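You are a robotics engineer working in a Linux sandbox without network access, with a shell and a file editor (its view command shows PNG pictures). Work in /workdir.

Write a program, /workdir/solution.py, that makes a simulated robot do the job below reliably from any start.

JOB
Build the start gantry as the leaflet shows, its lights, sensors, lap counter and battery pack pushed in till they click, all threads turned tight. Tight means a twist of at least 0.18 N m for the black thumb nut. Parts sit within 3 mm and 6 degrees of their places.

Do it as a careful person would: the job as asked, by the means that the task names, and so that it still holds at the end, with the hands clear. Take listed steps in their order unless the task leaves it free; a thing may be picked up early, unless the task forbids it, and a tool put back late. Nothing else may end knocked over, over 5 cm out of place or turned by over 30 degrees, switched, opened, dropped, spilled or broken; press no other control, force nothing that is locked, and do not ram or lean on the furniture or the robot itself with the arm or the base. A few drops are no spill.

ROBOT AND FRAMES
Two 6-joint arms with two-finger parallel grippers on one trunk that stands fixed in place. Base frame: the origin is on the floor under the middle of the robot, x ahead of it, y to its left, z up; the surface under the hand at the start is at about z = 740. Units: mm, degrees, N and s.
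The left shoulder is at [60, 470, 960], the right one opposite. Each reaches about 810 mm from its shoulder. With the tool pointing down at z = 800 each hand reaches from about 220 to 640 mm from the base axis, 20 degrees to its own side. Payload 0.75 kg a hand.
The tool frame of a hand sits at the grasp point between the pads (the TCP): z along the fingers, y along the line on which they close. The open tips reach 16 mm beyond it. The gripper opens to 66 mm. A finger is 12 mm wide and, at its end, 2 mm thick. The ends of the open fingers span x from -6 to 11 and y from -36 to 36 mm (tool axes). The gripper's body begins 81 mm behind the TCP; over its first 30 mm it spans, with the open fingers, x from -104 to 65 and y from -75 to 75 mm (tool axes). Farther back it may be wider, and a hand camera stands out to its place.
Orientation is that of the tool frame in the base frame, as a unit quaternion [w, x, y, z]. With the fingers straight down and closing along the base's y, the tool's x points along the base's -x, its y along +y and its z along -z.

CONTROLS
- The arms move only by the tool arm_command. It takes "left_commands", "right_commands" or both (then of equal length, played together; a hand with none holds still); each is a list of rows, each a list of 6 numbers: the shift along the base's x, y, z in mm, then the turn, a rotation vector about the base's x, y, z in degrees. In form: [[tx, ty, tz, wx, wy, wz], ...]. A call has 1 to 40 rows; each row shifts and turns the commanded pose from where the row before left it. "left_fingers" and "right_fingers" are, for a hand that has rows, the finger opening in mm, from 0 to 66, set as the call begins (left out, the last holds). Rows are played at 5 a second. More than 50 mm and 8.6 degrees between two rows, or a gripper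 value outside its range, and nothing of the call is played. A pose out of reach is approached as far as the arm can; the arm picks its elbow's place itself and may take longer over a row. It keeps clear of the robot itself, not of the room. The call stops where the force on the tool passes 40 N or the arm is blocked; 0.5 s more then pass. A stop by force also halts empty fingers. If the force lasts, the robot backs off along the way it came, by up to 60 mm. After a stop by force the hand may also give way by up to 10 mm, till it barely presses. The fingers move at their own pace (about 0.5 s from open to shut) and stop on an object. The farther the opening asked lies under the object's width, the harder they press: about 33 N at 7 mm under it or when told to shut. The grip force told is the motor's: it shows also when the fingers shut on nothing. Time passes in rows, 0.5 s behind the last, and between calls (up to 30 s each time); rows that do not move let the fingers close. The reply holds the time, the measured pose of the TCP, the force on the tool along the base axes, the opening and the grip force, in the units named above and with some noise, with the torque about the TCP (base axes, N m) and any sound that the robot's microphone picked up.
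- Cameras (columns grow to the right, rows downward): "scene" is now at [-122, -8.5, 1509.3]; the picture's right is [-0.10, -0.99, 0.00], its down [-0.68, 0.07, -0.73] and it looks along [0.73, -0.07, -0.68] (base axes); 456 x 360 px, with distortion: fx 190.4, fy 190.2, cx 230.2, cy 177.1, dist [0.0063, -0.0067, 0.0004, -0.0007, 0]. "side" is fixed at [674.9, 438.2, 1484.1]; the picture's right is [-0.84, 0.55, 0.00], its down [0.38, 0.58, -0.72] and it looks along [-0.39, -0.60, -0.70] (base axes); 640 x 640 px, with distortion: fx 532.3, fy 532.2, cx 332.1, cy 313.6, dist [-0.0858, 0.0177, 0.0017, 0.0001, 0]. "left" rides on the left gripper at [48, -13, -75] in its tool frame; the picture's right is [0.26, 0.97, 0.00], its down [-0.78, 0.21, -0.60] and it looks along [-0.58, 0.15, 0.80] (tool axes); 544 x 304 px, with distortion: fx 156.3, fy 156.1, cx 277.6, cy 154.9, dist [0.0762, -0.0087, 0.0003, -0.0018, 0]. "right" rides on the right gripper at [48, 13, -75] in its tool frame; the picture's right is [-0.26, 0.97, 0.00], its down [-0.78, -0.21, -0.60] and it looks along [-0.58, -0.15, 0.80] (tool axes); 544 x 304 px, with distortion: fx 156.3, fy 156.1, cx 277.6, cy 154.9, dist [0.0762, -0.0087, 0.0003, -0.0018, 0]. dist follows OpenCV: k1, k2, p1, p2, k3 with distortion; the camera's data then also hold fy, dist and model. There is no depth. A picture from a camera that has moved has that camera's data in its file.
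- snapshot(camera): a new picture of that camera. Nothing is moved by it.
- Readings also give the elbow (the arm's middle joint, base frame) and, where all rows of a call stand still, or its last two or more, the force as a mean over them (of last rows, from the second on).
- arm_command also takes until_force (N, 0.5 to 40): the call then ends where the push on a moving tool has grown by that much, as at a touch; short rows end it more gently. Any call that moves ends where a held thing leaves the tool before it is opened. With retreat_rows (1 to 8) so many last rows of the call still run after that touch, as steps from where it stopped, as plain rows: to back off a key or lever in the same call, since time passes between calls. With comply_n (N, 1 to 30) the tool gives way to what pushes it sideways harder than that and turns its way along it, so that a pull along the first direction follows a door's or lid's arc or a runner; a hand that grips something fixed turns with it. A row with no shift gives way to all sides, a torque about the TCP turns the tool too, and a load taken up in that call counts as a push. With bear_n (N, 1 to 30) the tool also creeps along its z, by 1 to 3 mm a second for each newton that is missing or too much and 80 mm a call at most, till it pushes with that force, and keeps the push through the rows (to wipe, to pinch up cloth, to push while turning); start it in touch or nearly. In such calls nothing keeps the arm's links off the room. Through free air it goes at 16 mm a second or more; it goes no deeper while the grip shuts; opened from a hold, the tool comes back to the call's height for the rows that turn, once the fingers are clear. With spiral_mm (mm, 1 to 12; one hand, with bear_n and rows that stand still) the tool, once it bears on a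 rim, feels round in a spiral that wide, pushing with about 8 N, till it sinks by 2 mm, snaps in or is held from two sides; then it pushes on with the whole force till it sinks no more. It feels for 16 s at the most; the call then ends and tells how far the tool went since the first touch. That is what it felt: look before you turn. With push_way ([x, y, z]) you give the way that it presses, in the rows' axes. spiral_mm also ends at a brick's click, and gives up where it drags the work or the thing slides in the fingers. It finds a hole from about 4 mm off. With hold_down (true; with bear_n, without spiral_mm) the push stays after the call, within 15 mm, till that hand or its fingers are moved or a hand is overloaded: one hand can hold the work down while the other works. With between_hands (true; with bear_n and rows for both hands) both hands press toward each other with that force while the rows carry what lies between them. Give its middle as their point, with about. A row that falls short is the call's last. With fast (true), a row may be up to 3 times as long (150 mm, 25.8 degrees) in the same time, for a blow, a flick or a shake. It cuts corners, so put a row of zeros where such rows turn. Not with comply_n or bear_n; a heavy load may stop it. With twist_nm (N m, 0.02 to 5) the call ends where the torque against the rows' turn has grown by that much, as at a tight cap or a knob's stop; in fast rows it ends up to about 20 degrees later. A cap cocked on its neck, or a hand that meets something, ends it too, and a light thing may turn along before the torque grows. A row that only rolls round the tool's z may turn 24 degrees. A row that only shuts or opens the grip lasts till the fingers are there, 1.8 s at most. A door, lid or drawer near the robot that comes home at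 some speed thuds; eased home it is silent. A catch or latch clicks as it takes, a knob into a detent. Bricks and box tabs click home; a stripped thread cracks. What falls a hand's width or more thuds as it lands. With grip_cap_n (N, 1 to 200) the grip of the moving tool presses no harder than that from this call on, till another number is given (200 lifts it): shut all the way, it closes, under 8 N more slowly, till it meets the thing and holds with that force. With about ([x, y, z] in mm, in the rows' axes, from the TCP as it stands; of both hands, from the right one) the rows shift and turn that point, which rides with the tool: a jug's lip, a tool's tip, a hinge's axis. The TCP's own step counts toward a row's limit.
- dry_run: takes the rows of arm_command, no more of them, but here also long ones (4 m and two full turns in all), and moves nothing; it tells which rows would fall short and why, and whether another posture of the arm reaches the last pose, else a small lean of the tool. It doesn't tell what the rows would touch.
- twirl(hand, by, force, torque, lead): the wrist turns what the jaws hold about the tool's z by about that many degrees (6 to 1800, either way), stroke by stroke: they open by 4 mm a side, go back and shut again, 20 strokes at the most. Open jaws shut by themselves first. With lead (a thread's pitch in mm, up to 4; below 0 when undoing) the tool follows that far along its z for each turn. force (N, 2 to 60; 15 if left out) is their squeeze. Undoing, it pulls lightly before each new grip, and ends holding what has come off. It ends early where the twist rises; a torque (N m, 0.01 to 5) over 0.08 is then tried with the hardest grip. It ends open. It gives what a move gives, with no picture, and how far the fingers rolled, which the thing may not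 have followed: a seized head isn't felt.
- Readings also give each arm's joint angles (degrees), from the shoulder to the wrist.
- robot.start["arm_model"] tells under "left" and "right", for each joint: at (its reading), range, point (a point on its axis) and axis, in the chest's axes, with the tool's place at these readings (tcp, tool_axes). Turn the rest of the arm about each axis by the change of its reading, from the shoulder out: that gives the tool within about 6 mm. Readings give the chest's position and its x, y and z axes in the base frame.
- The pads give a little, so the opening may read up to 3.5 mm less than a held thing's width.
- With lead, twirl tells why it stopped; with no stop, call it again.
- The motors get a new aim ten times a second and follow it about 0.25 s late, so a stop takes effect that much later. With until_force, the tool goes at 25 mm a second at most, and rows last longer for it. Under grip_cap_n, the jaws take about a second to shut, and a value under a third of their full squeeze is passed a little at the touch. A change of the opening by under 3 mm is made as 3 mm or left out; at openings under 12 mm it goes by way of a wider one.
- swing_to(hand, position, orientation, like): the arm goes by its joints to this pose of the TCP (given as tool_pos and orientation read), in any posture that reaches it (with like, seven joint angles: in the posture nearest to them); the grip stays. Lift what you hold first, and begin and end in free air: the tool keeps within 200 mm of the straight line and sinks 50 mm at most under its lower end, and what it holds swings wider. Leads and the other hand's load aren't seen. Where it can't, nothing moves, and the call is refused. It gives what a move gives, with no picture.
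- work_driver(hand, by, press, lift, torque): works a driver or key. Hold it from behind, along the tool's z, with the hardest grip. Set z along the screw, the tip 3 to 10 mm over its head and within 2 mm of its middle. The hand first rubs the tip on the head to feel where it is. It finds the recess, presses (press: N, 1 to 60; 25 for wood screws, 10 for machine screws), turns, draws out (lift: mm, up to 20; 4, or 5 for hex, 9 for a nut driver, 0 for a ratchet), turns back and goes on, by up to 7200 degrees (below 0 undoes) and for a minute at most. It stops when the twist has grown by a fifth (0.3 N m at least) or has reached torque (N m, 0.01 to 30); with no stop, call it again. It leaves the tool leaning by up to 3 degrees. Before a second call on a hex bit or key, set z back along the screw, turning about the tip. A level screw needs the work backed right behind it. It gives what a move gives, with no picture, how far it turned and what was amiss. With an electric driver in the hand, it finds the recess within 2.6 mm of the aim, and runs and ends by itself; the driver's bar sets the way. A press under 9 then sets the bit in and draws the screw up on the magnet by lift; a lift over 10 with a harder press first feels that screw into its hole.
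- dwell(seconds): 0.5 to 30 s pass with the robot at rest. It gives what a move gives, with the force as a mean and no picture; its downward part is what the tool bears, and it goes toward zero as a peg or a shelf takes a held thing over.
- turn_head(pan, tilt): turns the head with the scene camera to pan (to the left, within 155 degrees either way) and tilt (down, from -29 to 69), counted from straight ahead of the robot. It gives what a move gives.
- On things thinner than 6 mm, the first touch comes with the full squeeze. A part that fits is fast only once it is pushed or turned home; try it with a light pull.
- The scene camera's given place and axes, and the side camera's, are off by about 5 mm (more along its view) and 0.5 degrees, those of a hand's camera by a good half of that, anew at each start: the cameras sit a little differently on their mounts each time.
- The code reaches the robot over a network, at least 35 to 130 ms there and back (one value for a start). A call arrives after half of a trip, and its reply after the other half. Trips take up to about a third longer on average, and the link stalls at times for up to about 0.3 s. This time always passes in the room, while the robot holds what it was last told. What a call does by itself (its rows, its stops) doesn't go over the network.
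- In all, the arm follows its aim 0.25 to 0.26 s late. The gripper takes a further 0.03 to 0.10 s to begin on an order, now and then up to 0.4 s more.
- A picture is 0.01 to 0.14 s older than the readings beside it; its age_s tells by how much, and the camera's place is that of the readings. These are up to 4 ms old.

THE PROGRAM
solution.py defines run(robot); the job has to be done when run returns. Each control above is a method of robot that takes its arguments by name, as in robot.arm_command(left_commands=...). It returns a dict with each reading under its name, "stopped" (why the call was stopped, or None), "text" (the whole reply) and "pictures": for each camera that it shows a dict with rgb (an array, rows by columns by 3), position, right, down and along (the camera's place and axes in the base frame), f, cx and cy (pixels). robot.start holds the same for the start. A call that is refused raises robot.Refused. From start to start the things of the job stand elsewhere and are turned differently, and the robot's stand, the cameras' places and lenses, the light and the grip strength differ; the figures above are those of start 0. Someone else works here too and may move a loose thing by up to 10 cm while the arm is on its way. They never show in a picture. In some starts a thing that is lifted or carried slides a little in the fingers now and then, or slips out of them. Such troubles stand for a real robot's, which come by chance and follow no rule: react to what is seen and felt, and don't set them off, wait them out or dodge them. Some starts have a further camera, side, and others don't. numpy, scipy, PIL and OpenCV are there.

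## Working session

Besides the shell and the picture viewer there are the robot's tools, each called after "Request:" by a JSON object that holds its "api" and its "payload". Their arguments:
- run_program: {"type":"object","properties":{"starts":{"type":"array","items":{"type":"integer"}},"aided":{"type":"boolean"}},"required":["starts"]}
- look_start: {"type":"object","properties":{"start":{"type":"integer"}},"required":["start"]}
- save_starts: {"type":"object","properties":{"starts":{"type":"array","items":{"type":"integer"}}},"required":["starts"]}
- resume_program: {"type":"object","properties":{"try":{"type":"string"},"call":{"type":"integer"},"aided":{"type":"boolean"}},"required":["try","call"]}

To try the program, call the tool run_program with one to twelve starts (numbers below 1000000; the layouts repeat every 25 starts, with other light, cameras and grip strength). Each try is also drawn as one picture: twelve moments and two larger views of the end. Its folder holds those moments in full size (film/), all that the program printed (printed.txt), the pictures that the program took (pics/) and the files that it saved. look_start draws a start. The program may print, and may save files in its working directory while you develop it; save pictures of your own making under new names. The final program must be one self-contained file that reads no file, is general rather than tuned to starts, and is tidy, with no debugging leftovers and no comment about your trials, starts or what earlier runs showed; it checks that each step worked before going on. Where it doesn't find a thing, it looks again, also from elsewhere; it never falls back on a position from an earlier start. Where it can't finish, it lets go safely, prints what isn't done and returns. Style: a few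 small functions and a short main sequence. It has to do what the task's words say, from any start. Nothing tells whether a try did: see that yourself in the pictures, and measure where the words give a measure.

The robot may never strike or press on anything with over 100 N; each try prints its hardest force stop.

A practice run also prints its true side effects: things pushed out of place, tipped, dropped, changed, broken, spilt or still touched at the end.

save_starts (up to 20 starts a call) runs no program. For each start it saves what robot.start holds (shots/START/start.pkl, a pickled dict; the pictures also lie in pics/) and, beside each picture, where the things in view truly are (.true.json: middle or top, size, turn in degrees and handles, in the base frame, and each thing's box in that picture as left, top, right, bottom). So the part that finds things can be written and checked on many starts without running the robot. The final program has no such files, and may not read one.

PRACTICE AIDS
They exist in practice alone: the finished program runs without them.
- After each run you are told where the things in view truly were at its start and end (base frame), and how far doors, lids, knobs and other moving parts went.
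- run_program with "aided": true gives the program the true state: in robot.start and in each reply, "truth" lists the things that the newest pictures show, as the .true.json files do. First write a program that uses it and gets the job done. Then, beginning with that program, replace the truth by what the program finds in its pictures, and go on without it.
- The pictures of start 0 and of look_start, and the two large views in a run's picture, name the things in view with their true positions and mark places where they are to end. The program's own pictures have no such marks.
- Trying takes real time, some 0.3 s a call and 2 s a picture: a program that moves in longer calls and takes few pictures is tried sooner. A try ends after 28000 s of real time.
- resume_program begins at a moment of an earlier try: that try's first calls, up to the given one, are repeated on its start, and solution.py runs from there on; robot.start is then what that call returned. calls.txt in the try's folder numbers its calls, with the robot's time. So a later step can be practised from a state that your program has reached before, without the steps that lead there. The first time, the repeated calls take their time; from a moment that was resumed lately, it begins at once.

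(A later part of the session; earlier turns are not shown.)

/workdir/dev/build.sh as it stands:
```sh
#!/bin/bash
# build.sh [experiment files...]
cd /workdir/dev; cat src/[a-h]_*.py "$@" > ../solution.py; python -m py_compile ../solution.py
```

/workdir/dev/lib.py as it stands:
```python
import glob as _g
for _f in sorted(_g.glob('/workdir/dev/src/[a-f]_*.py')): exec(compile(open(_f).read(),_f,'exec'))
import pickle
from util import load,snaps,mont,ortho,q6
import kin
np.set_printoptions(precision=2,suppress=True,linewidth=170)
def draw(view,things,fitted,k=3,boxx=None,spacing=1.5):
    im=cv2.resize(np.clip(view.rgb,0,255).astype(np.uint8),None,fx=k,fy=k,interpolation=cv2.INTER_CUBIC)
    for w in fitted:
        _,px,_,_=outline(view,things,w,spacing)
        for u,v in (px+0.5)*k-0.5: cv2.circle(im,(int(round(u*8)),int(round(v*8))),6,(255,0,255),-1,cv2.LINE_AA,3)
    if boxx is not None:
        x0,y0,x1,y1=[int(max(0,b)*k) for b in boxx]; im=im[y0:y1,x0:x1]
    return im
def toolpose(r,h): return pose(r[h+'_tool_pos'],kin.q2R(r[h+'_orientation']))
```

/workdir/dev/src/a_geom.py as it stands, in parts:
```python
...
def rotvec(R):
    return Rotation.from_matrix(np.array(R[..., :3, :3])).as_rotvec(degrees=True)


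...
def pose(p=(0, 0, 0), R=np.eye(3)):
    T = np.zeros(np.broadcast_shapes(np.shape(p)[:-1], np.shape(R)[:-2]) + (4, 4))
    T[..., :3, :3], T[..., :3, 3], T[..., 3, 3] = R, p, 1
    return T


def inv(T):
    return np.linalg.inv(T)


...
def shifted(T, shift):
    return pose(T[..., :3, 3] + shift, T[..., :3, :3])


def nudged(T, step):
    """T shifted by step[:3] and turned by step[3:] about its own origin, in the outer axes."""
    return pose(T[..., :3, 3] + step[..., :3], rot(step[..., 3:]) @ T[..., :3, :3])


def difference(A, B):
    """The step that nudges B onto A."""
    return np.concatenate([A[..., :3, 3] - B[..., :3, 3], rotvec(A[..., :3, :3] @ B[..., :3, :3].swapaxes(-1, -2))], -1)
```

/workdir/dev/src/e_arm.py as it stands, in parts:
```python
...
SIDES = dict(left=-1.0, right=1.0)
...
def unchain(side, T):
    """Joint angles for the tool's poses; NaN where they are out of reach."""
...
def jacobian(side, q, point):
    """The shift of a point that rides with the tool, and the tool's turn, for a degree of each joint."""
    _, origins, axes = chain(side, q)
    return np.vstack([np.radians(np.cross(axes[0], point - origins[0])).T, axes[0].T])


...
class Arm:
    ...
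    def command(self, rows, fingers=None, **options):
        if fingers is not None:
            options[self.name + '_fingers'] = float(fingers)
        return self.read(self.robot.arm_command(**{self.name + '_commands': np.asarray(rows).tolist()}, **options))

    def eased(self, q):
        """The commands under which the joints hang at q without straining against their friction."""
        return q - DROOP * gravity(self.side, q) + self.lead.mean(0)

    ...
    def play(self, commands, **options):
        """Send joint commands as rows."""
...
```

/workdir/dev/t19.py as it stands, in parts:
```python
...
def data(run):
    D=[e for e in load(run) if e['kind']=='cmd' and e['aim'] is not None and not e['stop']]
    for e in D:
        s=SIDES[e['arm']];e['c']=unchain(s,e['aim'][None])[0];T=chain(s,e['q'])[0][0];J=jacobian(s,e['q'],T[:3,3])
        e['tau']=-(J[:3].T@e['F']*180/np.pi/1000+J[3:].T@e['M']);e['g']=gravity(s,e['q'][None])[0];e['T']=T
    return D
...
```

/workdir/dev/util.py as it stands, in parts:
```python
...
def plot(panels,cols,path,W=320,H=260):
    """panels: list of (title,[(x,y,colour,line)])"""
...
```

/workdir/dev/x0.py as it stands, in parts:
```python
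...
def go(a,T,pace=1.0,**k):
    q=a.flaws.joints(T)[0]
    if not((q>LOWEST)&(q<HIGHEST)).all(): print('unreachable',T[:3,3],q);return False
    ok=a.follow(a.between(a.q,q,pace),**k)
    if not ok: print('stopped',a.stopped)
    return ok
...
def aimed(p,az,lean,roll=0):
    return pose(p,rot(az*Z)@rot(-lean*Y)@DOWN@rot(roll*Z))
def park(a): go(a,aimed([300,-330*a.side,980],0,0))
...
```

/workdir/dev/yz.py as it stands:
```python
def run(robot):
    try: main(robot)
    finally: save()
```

View /workdir/v/a.png

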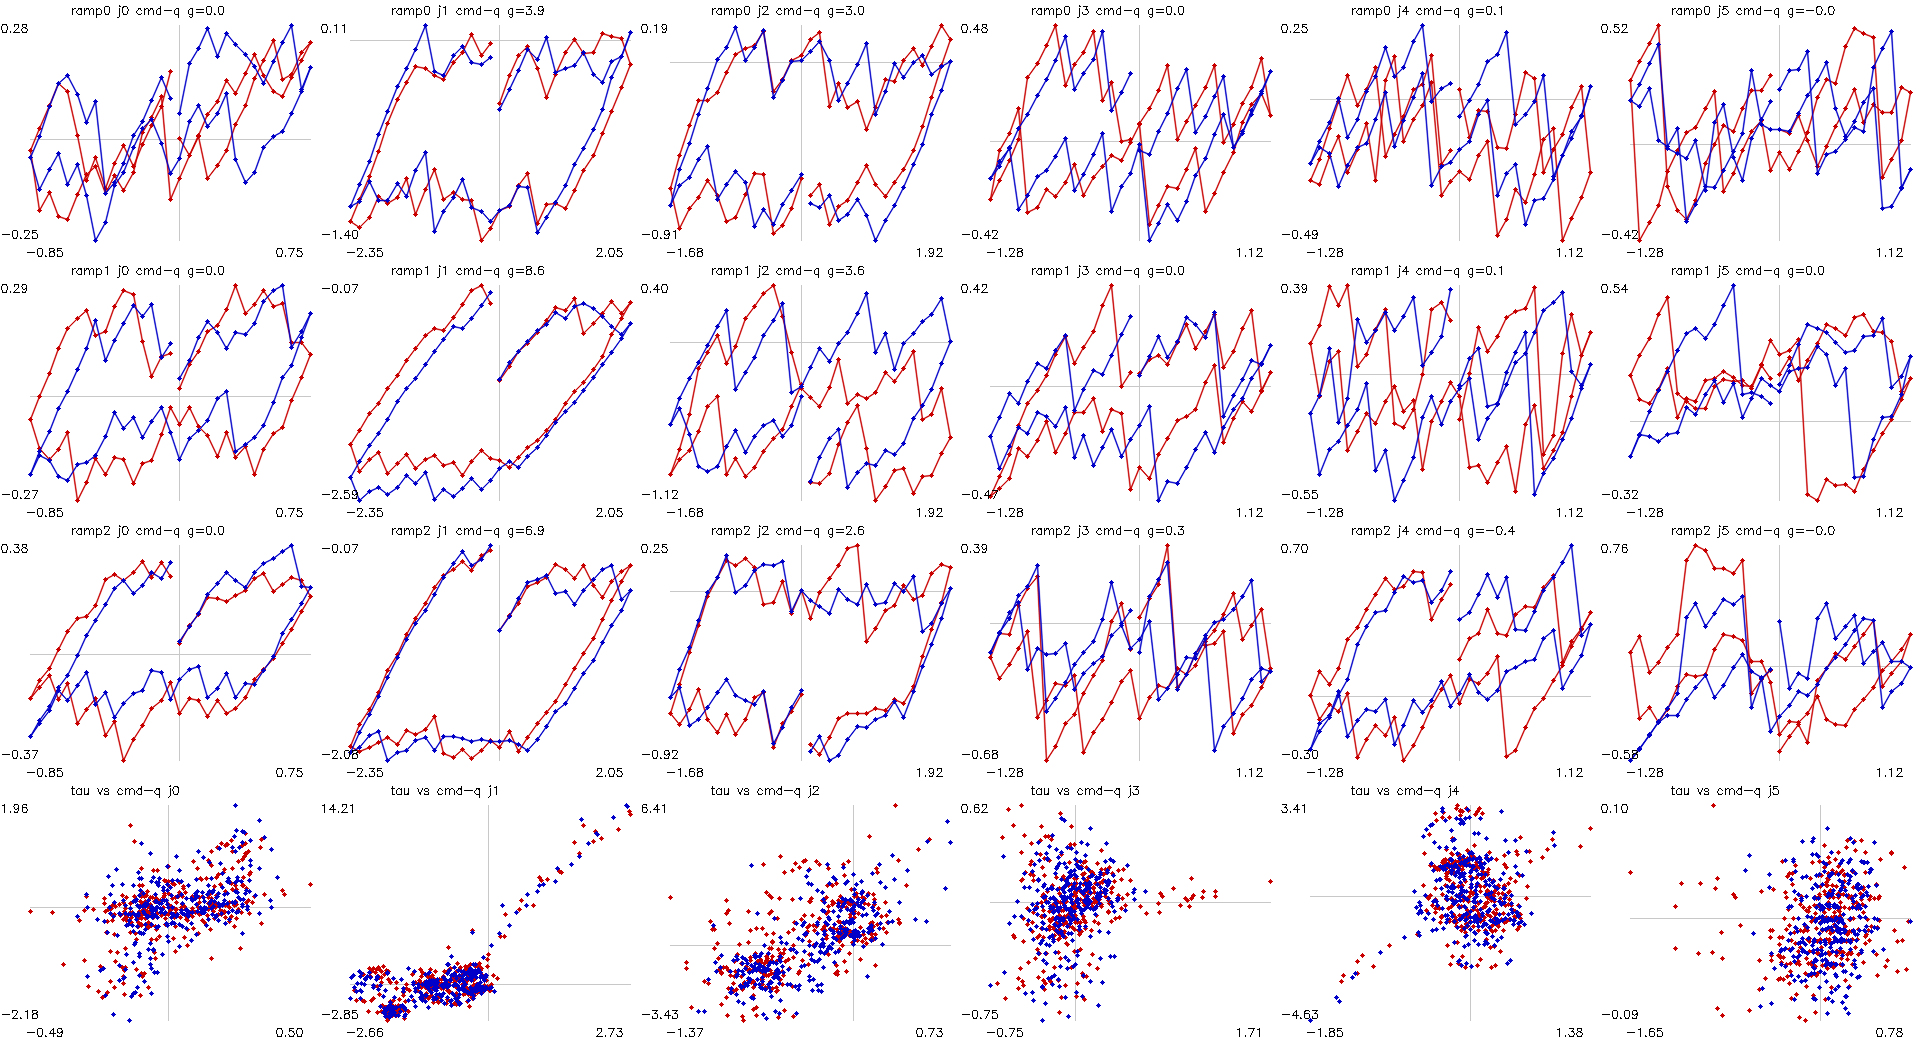

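```bash
cd /workdir/dev; cat > t20.py <<'E'
from t19 import *
P=[];R=['011_start18','011_start43'];DD=[data(r) for r in R];col=[(200,0,0),(0,0,200)]
for k in range(3):
    for j in range(6):
        S=[]
        for D,c in zip(DD,col):
            E=[e for e in D if e['tag']=='step%d'%k];S.append((np.array([e['q'][j]-e['q0'][j] for e in E]),np.array([e['c'][j]-e['q'][j] for e in E]),c,0))
        P.append(('step%d j%d cmd-q vs dq g=%.1f'%(k,j,E[0]['g'][j]),S))
for j in range(6):
    S=[]
    for D,c in zip(DD,col):
      for k in(0,1):
        E=[e for e in D if e['tag']=='press%d'%k]
        if E: S.append((np.array([e['F'][2] for e in E]),np.array([e['c'][j]-e['q'][j] for e in E]),(c[0],150*k,c[2]),1))
    P.append(('press j%d cmd-q vs Fz'%j,S))
plot(P,6,'../v/a.png')
for e in DD[0]:
    if e['tag']=='press0': print(e['T'][:3,3],rotvec(e['T']@inv(e['aim'])),'c-q',e['c']-e['q'],'F',e['F'])
E
python t20.py
```

```text
[ 420.55 -123.44  769.38] [-1.07  1.13  0.33] c-q [-0.08 -1.08 -0.14 -0.01 -0.34  0.26] F [-3.  -3.2  0.7]
[ 420.93 -122.97  769.19] [-0.96  1.    0.34] c-q [-0.09 -0.76 -0.12 -0.01 -0.5   0.25] F [ 1.1 -0.1  2.3]
[ 422.   -122.09  769.01] [-0.69  0.71  0.34] c-q [-0.08 -0.45 -0.11  0.   -0.44  0.25] F [-0.9 -0.2  2.9]
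[ 421.91 -121.91  765.51] [-0.69  0.72  0.35] c-q [-0.1  -0.5  -0.1  -0.01 -0.38  0.25] F [-0.2 -1.3  1.6]
[ 421.65 -122.08  763.82] [-0.74  0.78  0.35] c-q [-0.11 -0.35 -0.12 -0.01 -0.61  0.25] F [-5.6 -4.3  5.1]
[ 421.72 -122.    763.83] [-0.73  0.76  0.35] c-q [-0.11 -0.   -0.12 -0.01 -0.94  0.25] F [-6.3 -5.4  8.3]
[ 421.96 -121.86  763.77] [-0.73  0.76  0.35] c-q [-0.1   0.3  -0.05 -0.01 -1.31  0.25] F [-8.  -7.3 12.4]
[ 423.1  -121.19  763.58] [-0.53  0.45  0.41] c-q [-0.09  0.63 -0.06  0.08 -1.25  0.27] F [-6.9 -6.2 17.7]
[ 423.38 -120.9   763.5 ] [-0.47  0.36  0.43] c-q [-0.1   0.97 -0.09  0.1  -1.47  0.28] F [-9.3 -9.  22.8]
[ 424.39 -120.27  763.78] [-0.24  0.11  0.42] c-q [-0.08  1.36 -0.12  0.11 -1.49  0.28] F [ -9.9 -10.1  24.2]
[ 425.78 -118.79  763.54] [ 0.13 -0.24  0.3 ] c-q [-0.08  1.66 -0.08  0.09 -1.31  0.17] F [-9.4 -8.7 28.3]
[ 426.97 -117.94  763.61] [ 0.39 -0.64  0.35] c-q [-0.09  2.06 -0.19  0.19 -1.13  0.15] F [-8.4 -7.9 29.4]
```

View /workdir/v/a.png

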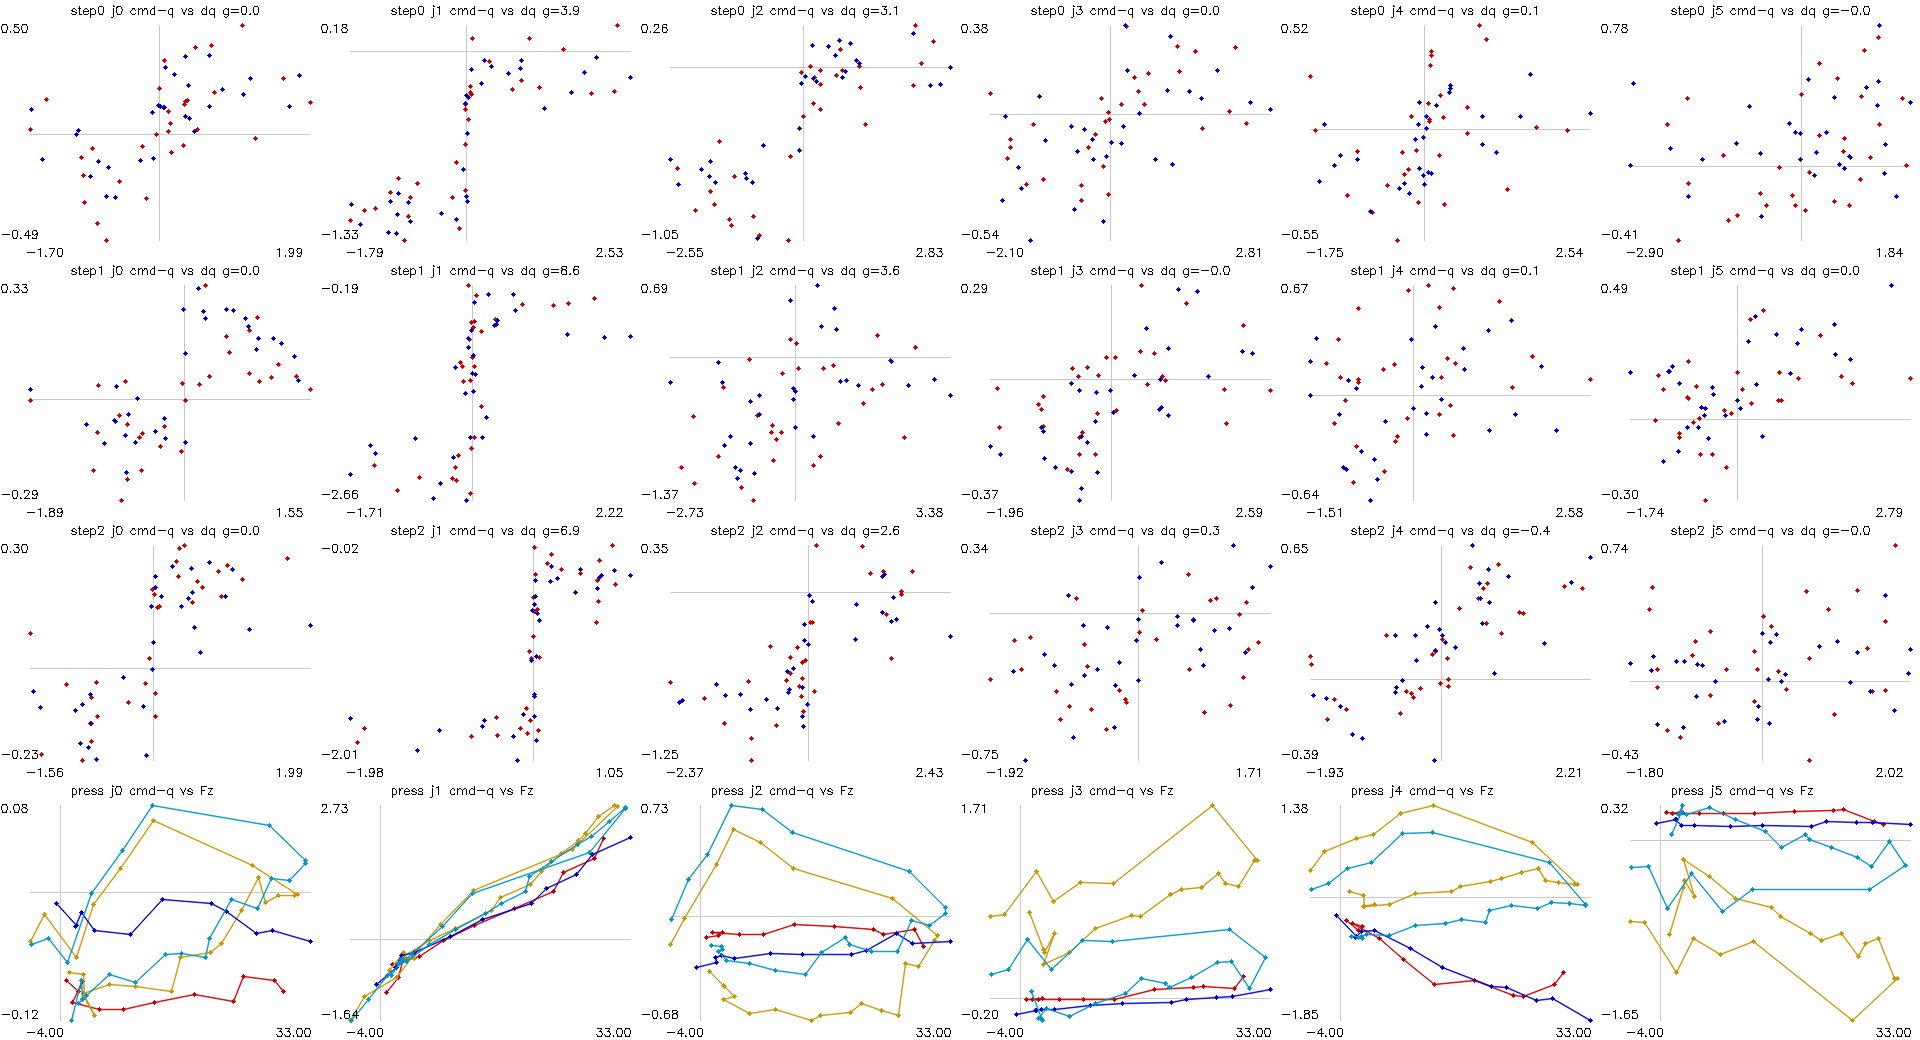

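```bash
cd /workdir/dev; cat > t21.py <<'E'
from t19 import *
R=['011_start18','011_start43'];DD=[data(r) for r in R]
for D in DD[:1]:
  for k in range(2):
    E=[e for e in D if e['tag']=='ramp%d'%k][(24,32)[k]:45];r=np.array([e['c']-e['q'] for e in E]);m=r.mean(0);print('mean',m,'sd',r.std(0))
    J=jacobian(1,E[0]['q'],E[0]['T'][:3,3])
    for a,b,x in zip(E,E[1:],r[1:]): print('dcmd',difference(b['aim'],a['aim']),'dq',b['q']-a['q'],'res',J@(x-m))
E
python t21.py
```

```text
mean [-0.07 -1.15 -0.04 -0.14 -0.17 -0.03] sd [0.09 0.13 0.15 0.13 0.14 0.18]
dcmd [ 0.03 -0.61  0.23  0.01 -0.13  0.07] dq [-0.02 -0.5   0.43 -0.09 -0.4   0.08] res [-0.01  0.63 -0.64 -0.11  0.08  0.08]
dcmd [ 0.03 -0.61  0.23  0.01 -0.13  0.07] dq [-0.   -0.06  0.06 -0.   -0.03 -0.  ] res [ 0.2   0.16 -0.45 -0.12 -0.02  0.15]
dcmd [ 0.03 -0.61  0.23  0.01 -0.13  0.07] dq [-0.    0.    0.02 -0.    0.   -0.  ] res [ 0.32 -0.36 -0.12 -0.1  -0.16  0.22]
dcmd [ 0.03 -0.61  0.23  0.01 -0.13  0.07] dq [ 0.   -0.12  0.1  -0.5  -0.11 -0.15] res [-0.39  0.29 -0.07  0.17  0.06 -0.14]
dcmd [ 0.03 -0.61  0.23  0.01 -0.13  0.07] dq [-0.   -0.02  0.04 -0.   -0.05 -0.  ] res [-0.31 -0.26  0.23  0.17 -0.04 -0.07]
dcmd [ 0.03 -0.61  0.23  0.01 -0.13  0.07] dq [-0.31 -0.06  0.08 -0.01 -0.03 -0.3 ] res [-0.94  0.65  0.51  0.17 -0.16  0.  ]
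dcmd [ 0.02 -0.61  0.23  0.01 -0.13  0.07] dq [-0.   -0.43  0.5  -0.1  -0.47 -0.03] res [-0.22  0.92  0.69  0.02  0.09 -0.01]
dcmd [ 0.02 -0.61  0.23  0.   -0.13  0.07] dq [-0.02 -0.15  0.   -0.03 -0.    0.  ] res [-0.42  0.36  0.16 -0.04  0.11  0.06]
dcmd [ 0.02 -0.61  0.22  0.   -0.13  0.07] dq [ 0.05 -0.2   0.25 -0.04 -0.03  0.02] res [ 0.7   0.36  0.43  0.   -0.01  0.09]
dcmd [ 0.02 -0.61  0.22  0.   -0.13  0.07] dq [-0.01 -0.09  0.09 -0.01 -0.01 -0.  ] res [ 1.06  0.05  0.55  0.01 -0.13  0.16]
dcmd [ 0.02 -0.61  0.22  0.   -0.13  0.07] dq [-0.09 -0.36  0.27 -0.21 -0.37 -0.52] res [ 0.46  0.34  0.08 -0.12  0.23 -0.31]
dcmd [ 0.02 -0.61  0.22  0.   -0.13  0.07] dq [-0.01 -0.    0.01 -0.01  0.   -0.  ] res [ 0.49 -0.19  0.32 -0.11  0.1  -0.23]
dcmd [ 0.02 -0.61  0.22  0.   -0.13  0.07] dq [-0.12  0.03 -0.02 -0.02  0.26 -0.  ] res [ 0.78  0.22  0.58  0.07 -0.23 -0.05]
dcmd [ 0.02 -0.6   0.22  0.   -0.13  0.07] dq [-0.03 -0.4   0.13 -0.11 -0.28 -0.06] res [ 0.05 -0.3  -0.68 -0.16  0.14 -0.07]
dcmd [ 0.01 -0.6   0.22  0.   -0.13  0.07] dq [-0.   -0.01  0.01 -0.    0.01 -0.  ] res [ 0.17 -0.83 -0.43 -0.15  0.01  0.  ]
dcmd [ 0.01 -0.6   0.22  0.   -0.13  0.07] dq [ 0.01 -0.1   0.06 -0.06 -0.    0.01] res [ 0.32 -1.19 -0.48 -0.12 -0.05  0.04]
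dcmd [ 0.01 -0.6   0.22  0.   -0.13  0.07] dq [-0.06 -0.2   0.21 -0.52 -0.2   0.07] res [-0.39 -0.05 -0.35  0.13  0.23 -0.04]
dcmd [ 0.01 -0.6   0.22  0.   -0.13  0.07] dq [-0.11 -0.    0.02  0.02 -0.01 -0.  ] res [-0.58 -0.19 -0.04  0.13  0.09  0.15]
dcmd [ 0.01 -0.6   0.22  0.   -0.13  0.07] dq [-0.01 -0.07  0.01 -0.01  0.01 -0.  ] res [-0.53 -0.71 -0.12  0.11  0.    0.23]
dcmd [ 0.01 -0.6   0.21  0.   -0.13  0.07] dq [-0.2  -0.19  0.19  0.13 -0.09 -0.78] res [-0.33 -0.38 -0.02 -0.03 -0.12 -0.21]
mean [-0.16 -2.14 -0.35 -0.24 -0.12  0.13] sd [0.05 0.1  0.17 0.12 0.15 0.06]
dcmd [ 0.53 -0.6   0.8   0.02 -0.13  0.03] dq [-0.   -0.3   0.43 -0.22 -0.38 -0.11] res [ 0.15  0.28  0.5   0.19  0.08 -0.12]
dcmd [ 0.53 -0.61  0.8   0.02 -0.13  0.03] dq [-0.12 -0.12  0.06 -0.02 -0.04 -0.1 ] res [-0.16  0.53  0.5   0.16  0.02 -0.07]
dcmd [ 0.52 -0.61  0.8   0.02 -0.13  0.03] dq [-0.06 -0.26  0.15 -0.08 -0.19 -0.05] res [-0.47  0.28 -0.43  0.03  0.16 -0.04]
dcmd [ 0.52 -0.61  0.8   0.02 -0.13  0.03] dq [-0.01 -0.1   0.08  0.01 -0.01 -0.07] res [ 0.12 -0.15 -0.22  0.01  0.05 -0.07]
dcmd [ 0.52 -0.61  0.8   0.02 -0.13  0.03] dq [-0.1  -0.05 -0.02  0.    0.02  0.  ] res [-0.03 -0.12  0.02 -0.   -0.05  0.06]
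dcmd [ 0.52 -0.61  0.8   0.02 -0.13  0.03] dq [ 0.01 -0.3   0.18 -0.21 -0.13 -0.09] res [ 0.01 -0.29 -1.18 -0.01  0.14 -0.02]
dcmd [ 0.52 -0.62  0.8   0.02 -0.13  0.03] dq [-0.01 -0.04  0.03 -0.    0.   -0.  ] res [ 0.56 -0.77 -0.62  0.    0.02  0.01]
dcmd [ 0.51 -0.62  0.8   0.02 -0.13  0.03] dq [-0.23 -0.04 -0.   -0.01 -0.   -0.28] res [-0.54  0.19 -0.2   0.   -0.07 -0.  ]
dcmd [ 0.51 -0.62  0.8   0.02 -0.13  0.03] dq [-0.01 -0.39  0.61 -0.11 -0.51  0.  ] res [-0.23  0.07 -0.02 -0.11  0.08  0.03]
dcmd [ 0.51 -0.62  0.8   0.01 -0.13  0.03] dq [-0.03 -0.07  0.08  0.05 -0.04 -0.02] res [ 0.33 -0.35  0.55 -0.14 -0.07  0.07]
dcmd [ 0.51 -0.62  0.8   0.01 -0.13  0.03] dq [-0.08 -0.   -0.07 -0.04  0.07 -0.09] res [ 0.2  -0.27  1.   -0.08 -0.18  0.09]
dcmd [ 0.51 -0.62  0.8   0.01 -0.13  0.03] dq [-0.13 -0.47  0.47 -0.05 -0.31 -0.17] res [-0.08  0.31 -0.29 -0.25 -0.06  0.07]
```

```bash
cd /workdir/dev; cat > y2.py <<'E'
def main(robot):
    T=robot.start['truth'];B=pose([*[t['centre'] for t in T if t['name']=='start line base'][0][:2],740]);A={h:Arm(robot,h) for h in SIDES}
    for a in A.values(): park(a)
    rng=np.random.default_rng(0);roll=np.eye(6)[5]
    for h,k,T in [('right',0,aimed([300,-300,900],30,0)),('right',1,aimed([450,-70,900],45,0)),('right',2,aimed([450,-100,900],0,75)),('left',3,aimed([400,100,850],0,20)),('left',4,aimed([420,300,800],-30,30,90)),('right',5,aimed([380,-400,870],70,60))]:
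        a=A[h];a.tag='move';park(a);go(a,shifted(T,30*Z));go(a,T);q=a.q;e=a.eased(q[None])[0];a.play(e[None])
        a.tag='step%d'%k
        for i in range(36):
            d=rng.uniform(-1,1,6)*[1.0,2.4,1.6,1.2,1.2,1.2];c0=unchain(a.side,a.aim[None])[0];m=np.clip(d,-9,9)
            a.play(np.array([(c0+e+d)/2,e+d,e+d-2*roll,e+d]))
        a.tag='move';park(a)
E
./build.sh x0.py y0.py y2.py yz.py
```

```text
(no output)
```

Request:
{"api": "run_program", "payload": {"starts": [1,26], "aided": true}}

```text
start 1: the program ran to its end; ended at 370 s after 248 calls; force stops 0; side effects: none; picture: runs/012_start1/film.png
truly, at the start (base frame, mm): gantry beam middle [262.0, -22.0, 748.0], turned -85.0 degrees; gantry post middle [401.0, 189.0, 793.0], turned -120.0 degrees; gantry post middle [451.0, 248.0, 793.0], turned -108.0 degrees; black thumb nut middle [395.0, 322.0, 747.0], turned 41.0 degrees; black thumb nut middle [268.0, 300.0, 747.0], turned 126.0 degrees; lane sensor middle [378.0, -431.0, 750.0], turned -69.0 degrees; lane sensor middle [254.0, -434.0, 750.0], turned 68.0 degrees; red start light middle [429.0, -453.0, 752.0], turned 144.0 degrees; yellow start light middle [487.0, -337.0, 752.0], turned 139.0 degrees; green start light middle [267.0, -325.0, 752.0], turned 122.0 degrees; lap counter middle [428.0, -314.0, 769.0], turned -90.0 degrees; battery pack middle [269.0, -246.0, 749.0], turned -24.0 degrees; start line base middle [435.0, -65.0, 753.0], turned -90.0 degrees; leaflet middle [626.0, -285.0, 873.0], turned -90.0 degrees
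truly, at the end (base frame, mm): gantry beam middle [262.0, -22.0, 748.0], turned -85.0 degrees; gantry post middle [401.0, 189.0, 793.0], turned -120.0 degrees; gantry post middle [451.0, 248.0, 793.0], turned -108.0 degrees; black thumb nut middle [395.0, 322.0, 747.0], turned 41.0 degrees; black thumb nut middle [268.0, 300.0, 747.0], turned 126.0 degrees; lane sensor middle [378.0, -431.0, 750.0], turned -69.0 degrees; lane sensor middle [254.0, -434.0, 750.0], turned 68.0 degrees; red start light middle [429.0, -453.0, 752.0], turned 144.0 degrees; yellow start light middle [487.0, -337.0, 752.0], turned 139.0 degrees; green start light middle [267.0, -325.0, 752.0], turned 122.0 degrees; lap counter middle [428.0, -314.0, 769.0], turned -90.0 degrees; battery pack middle [269.0, -246.0, 749.0], turned -24.0 degrees; leaflet middle [626.0, -285.0, 873.0], turned -90.0 degrees; start line base middle [435.0, -65.0, 753.0], turned -90.0 degrees
unreachable [420. 300. 830.] [  23.7    11.41  131.5    23.55    7.89 -118.81]
unreachable [420. 300. 800.] [  23.7    16.82  132.11   68.7     3.38 -164.13]

start 26: the program ran to its end; ended at 370 s after 248 calls; force stops 0; side effects: none; picture: runs/012_start26/film.png
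truly, at the start (base frame, mm): gantry beam middle [262.0, -22.0, 748.0], turned -85.0 degrees; gantry post middle [401.0, 189.0, 793.0], turned -120.0 degrees; gantry post middle [451.0, 249.0, 793.0], turned -108.0 degrees; black thumb nut middle [395.0, 322.0, 747.0], turned 41.0 degrees; black thumb nut middle [268.0, 300.0, 747.0], turned 126.0 degrees; lane sensor middle [378.0, -431.0, 750.0], turned -69.0 degrees; lane sensor middle [254.0, -433.0, 750.0], turned 68.0 degrees; red start light middle [429.0, -453.0, 752.0], turned 144.0 degrees; yellow start light middle [487.0, -337.0, 752.0], turned 139.0 degrees; green start light middle [267.0, -325.0, 752.0], turned 122.0 degrees; lap counter middle [428.0, -314.0, 769.0], turned -90.0 degrees; battery pack middle [269.0, -245.0, 749.0], turned -24.0 degrees; leaflet middle [626.0, -285.0, 873.0], turned -90.0 degrees; start line base middle [435.0, -65.0, 753.0], turned -90.0 degrees
truly, at the end (base frame, mm): gantry beam middle [262.0, -22.0, 748.0], turned -85.0 degrees; gantry post middle [401.0, 189.0, 793.0], turned -120.0 degrees; gantry post middle [451.0, 249.0, 793.0], turned -108.0 degrees; black thumb nut middle [395.0, 322.0, 747.0], turned 41.0 degrees; black thumb nut middle [268.0, 300.0, 747.0], turned 126.0 degrees; lane sensor middle [378.0, -431.0, 750.0], turned -69.0 degrees; lane sensor middle [254.0, -433.0, 750.0], turned 68.0 degrees; red start light middle [429.0, -453.0, 752.0], turned 144.0 degrees; yellow start light middle [487.0, -337.0, 752.0], turned 139.0 degrees; green start light middle [267.0, -325.0, 752.0], turned 122.0 degrees; lap counter middle [428.0, -314.0, 769.0], turned -90.0 degrees; battery pack middle [269.0, -245.0, 749.0], turned -24.0 degrees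; leaflet middle [626.0, -285.0, 873.0], turned -90.0 degrees; start line base middle [435.0, -65.0, 753.0], turned -90.0 degrees
unreachable [420. 300. 830.] [  23.7    11.41  131.5    23.55    7.89 -118.81]
unreachable [420. 300. 800.] [  23.7    16.82  132.11   68.7     3.38 -164.13]
```

```bash
cd /workdir/dev; cat > t20.py <<'E'
from t19 import *
P=[];R=['012_start1','012_start26'];DD=[data(r) for r in R];col=[(200,0,0),(0,0,200)]
for k in (0,1,2,3,5):
    for j in range(5):
        S=[]
        for D,c in zip(DD,col):
            E=[e for e in D if e['tag']=='step%d'%k];S.append((np.array([e['q'][j]-e['q0'][j] for e in E]),np.array([e['c'][j]-e['q'][j] for e in E]),c,0))
        P.append(('step%d j%d cmd-q vs dq g=%.1f'%(k,j,E[0]['g'][j]),S))
plot(P,5,'../v/a.png',H=220)
E
python t20.py
```

```text
(no output)
```

View /workdir/v/a.png

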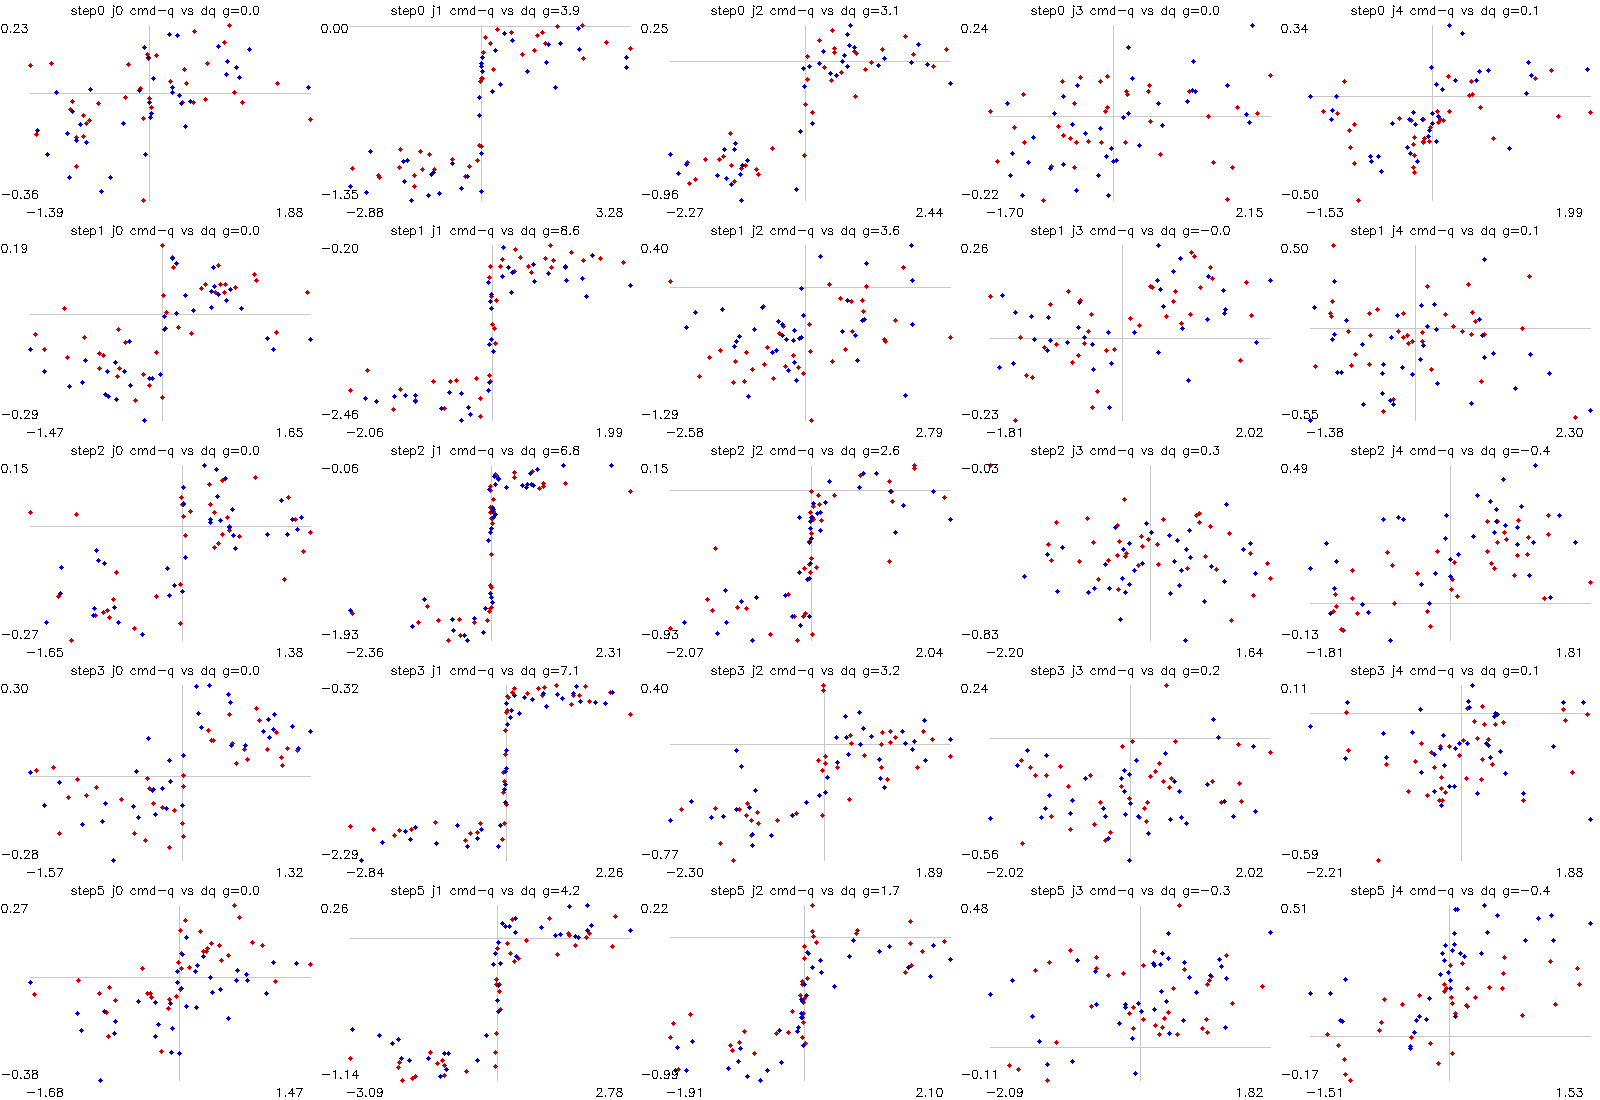

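```bash
cd /workdir/dev; cat > y2.py <<'E'
def main(robot):
    A={h:Arm(robot,h) for h in SIDES}
    for a in A.values(): park(a)
    a=A['right'];go(a,aimed([330,-300,900],30,0))
    def rows(R,**k):
        a.command(R,**k)
        for r in R: a.aim=nudged(a.aim,np.array(r,float))
    for tag,step,n in [('rz',[0,0,0,0,0,.08],36),('ry',[0,0,0,0,.08,0],36),('rx',[0,0,0,.08,0,0],36),('ty',[0,.25,0,0,0,0],36),('tx',[.25,0,0,0,0,0],36),('tz',[0,0,-.25,0,0,0],36),('ty2',[0,1.3,0,0,0,0],20),('rz2',[0,0,0,0,0,.7],20)]:
        a.tag='move';rows([np.sign(step)*[6,6,6,1.5,1.5,1.5]]*2);a.tag=tag
        for i in range(n): rows([step])
E
./build.sh x0.py y0.py y2.py yz.py
```

```text
(no output)
```

Request:
{"api": "run_program", "payload": {"starts": [1]}}

```text
start 1: the program ran to its end; ended at 224 s after 269 calls; force stops 0; side effects: none; picture: runs/013_start1/film.png
truly, at the start (base frame, mm): gantry beam middle [262.0, -22.0, 748.0], turned -85.0 degrees; gantry post middle [401.0, 189.0, 793.0], turned -120.0 degrees; gantry post middle [451.0, 248.0, 793.0], turned -108.0 degrees; black thumb nut middle [395.0, 322.0, 747.0], turned 41.0 degrees; black thumb nut middle [268.0, 300.0, 747.0], turned 126.0 degrees; lane sensor middle [378.0, -431.0, 750.0], turned -69.0 degrees; lane sensor middle [254.0, -434.0, 750.0], turned 68.0 degrees; red start light middle [429.0, -453.0, 752.0], turned 144.0 degrees; yellow start light middle [487.0, -337.0, 752.0], turned 139.0 degrees; green start light middle [267.0, -325.0, 752.0], turned 122.0 degrees; lap counter middle [428.0, -314.0, 769.0], turned -90.0 degrees; battery pack middle [269.0, -246.0, 749.0], turned -24.0 degrees; start line base middle [435.0, -65.0, 753.0], turned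 -90.0 degrees; leaflet middle [626.0, -285.0, 873.0], turned -90.0 degrees
truly, at the end (base frame, mm): gantry beam middle [262.0, -22.0, 748.0], turned -85.0 degrees; gantry post middle [401.0, 189.0, 793.0], turned -120.0 degrees; gantry post middle [451.0, 248.0, 793.0], turned -108.0 degrees; black thumb nut middle [395.0, 322.0, 747.0], turned 41.0 degrees; black thumb nut middle [268.0, 300.0, 747.0], turned 126.0 degrees; lane sensor middle [378.0, -431.0, 750.0], turned -69.0 degrees; lane sensor middle [254.0, -434.0, 750.0], turned 68.0 degrees; red start light middle [429.0, -453.0, 752.0], turned 144.0 degrees; yellow start light middle [487.0, -337.0, 752.0], turned 139.0 degrees; green start light middle [267.0, -325.0, 752.0], turned 122.0 degrees; lap counter middle [428.0, -314.0, 769.0], turned -90.0 degrees; battery pack middle [269.0, -246.0, 749.0], turned -24.0 degrees; start line base middle [435.0, -65.0, 753.0], turned -90.0 degrees; leaflet middle [626.0, -285.0, 873.0], turned -90.0 degrees
```

```bash
cd /workdir/dev; cat > t22.py <<'E'
from t19 import *
D=data('013_start1');P=[];col=[(200,0,0),(0,160,0),(0,0,200),(200,0,200),(0,170,170),(0,0,0)]
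tags=['rz','ry','rx','ty','tx','tz','ty2','rz2']
for t in tags:
    E=[e for e in D if e['tag']==t];i=np.arange(len(E));d=np.array([difference(e['aim'],e['T']) for e in E]);d-=d[0];c=np.array([e['c']-e['q'] for e in E]);q=np.array([e['q']-E[0]['q'] for e in E])
    P+=[(t+' pos lag',[(i,d[:,k],col[k],1) for k in range(3)]),(t+' rot lag',[(i,d[:,3+k],col[k],1) for k in range(3)]),(t+' q',[(i,q[:,k],col[k],1) for k in range(6)])]
plot(P,6,'../v/a.png')
E
python t22.py
```

```text
(no output)
```

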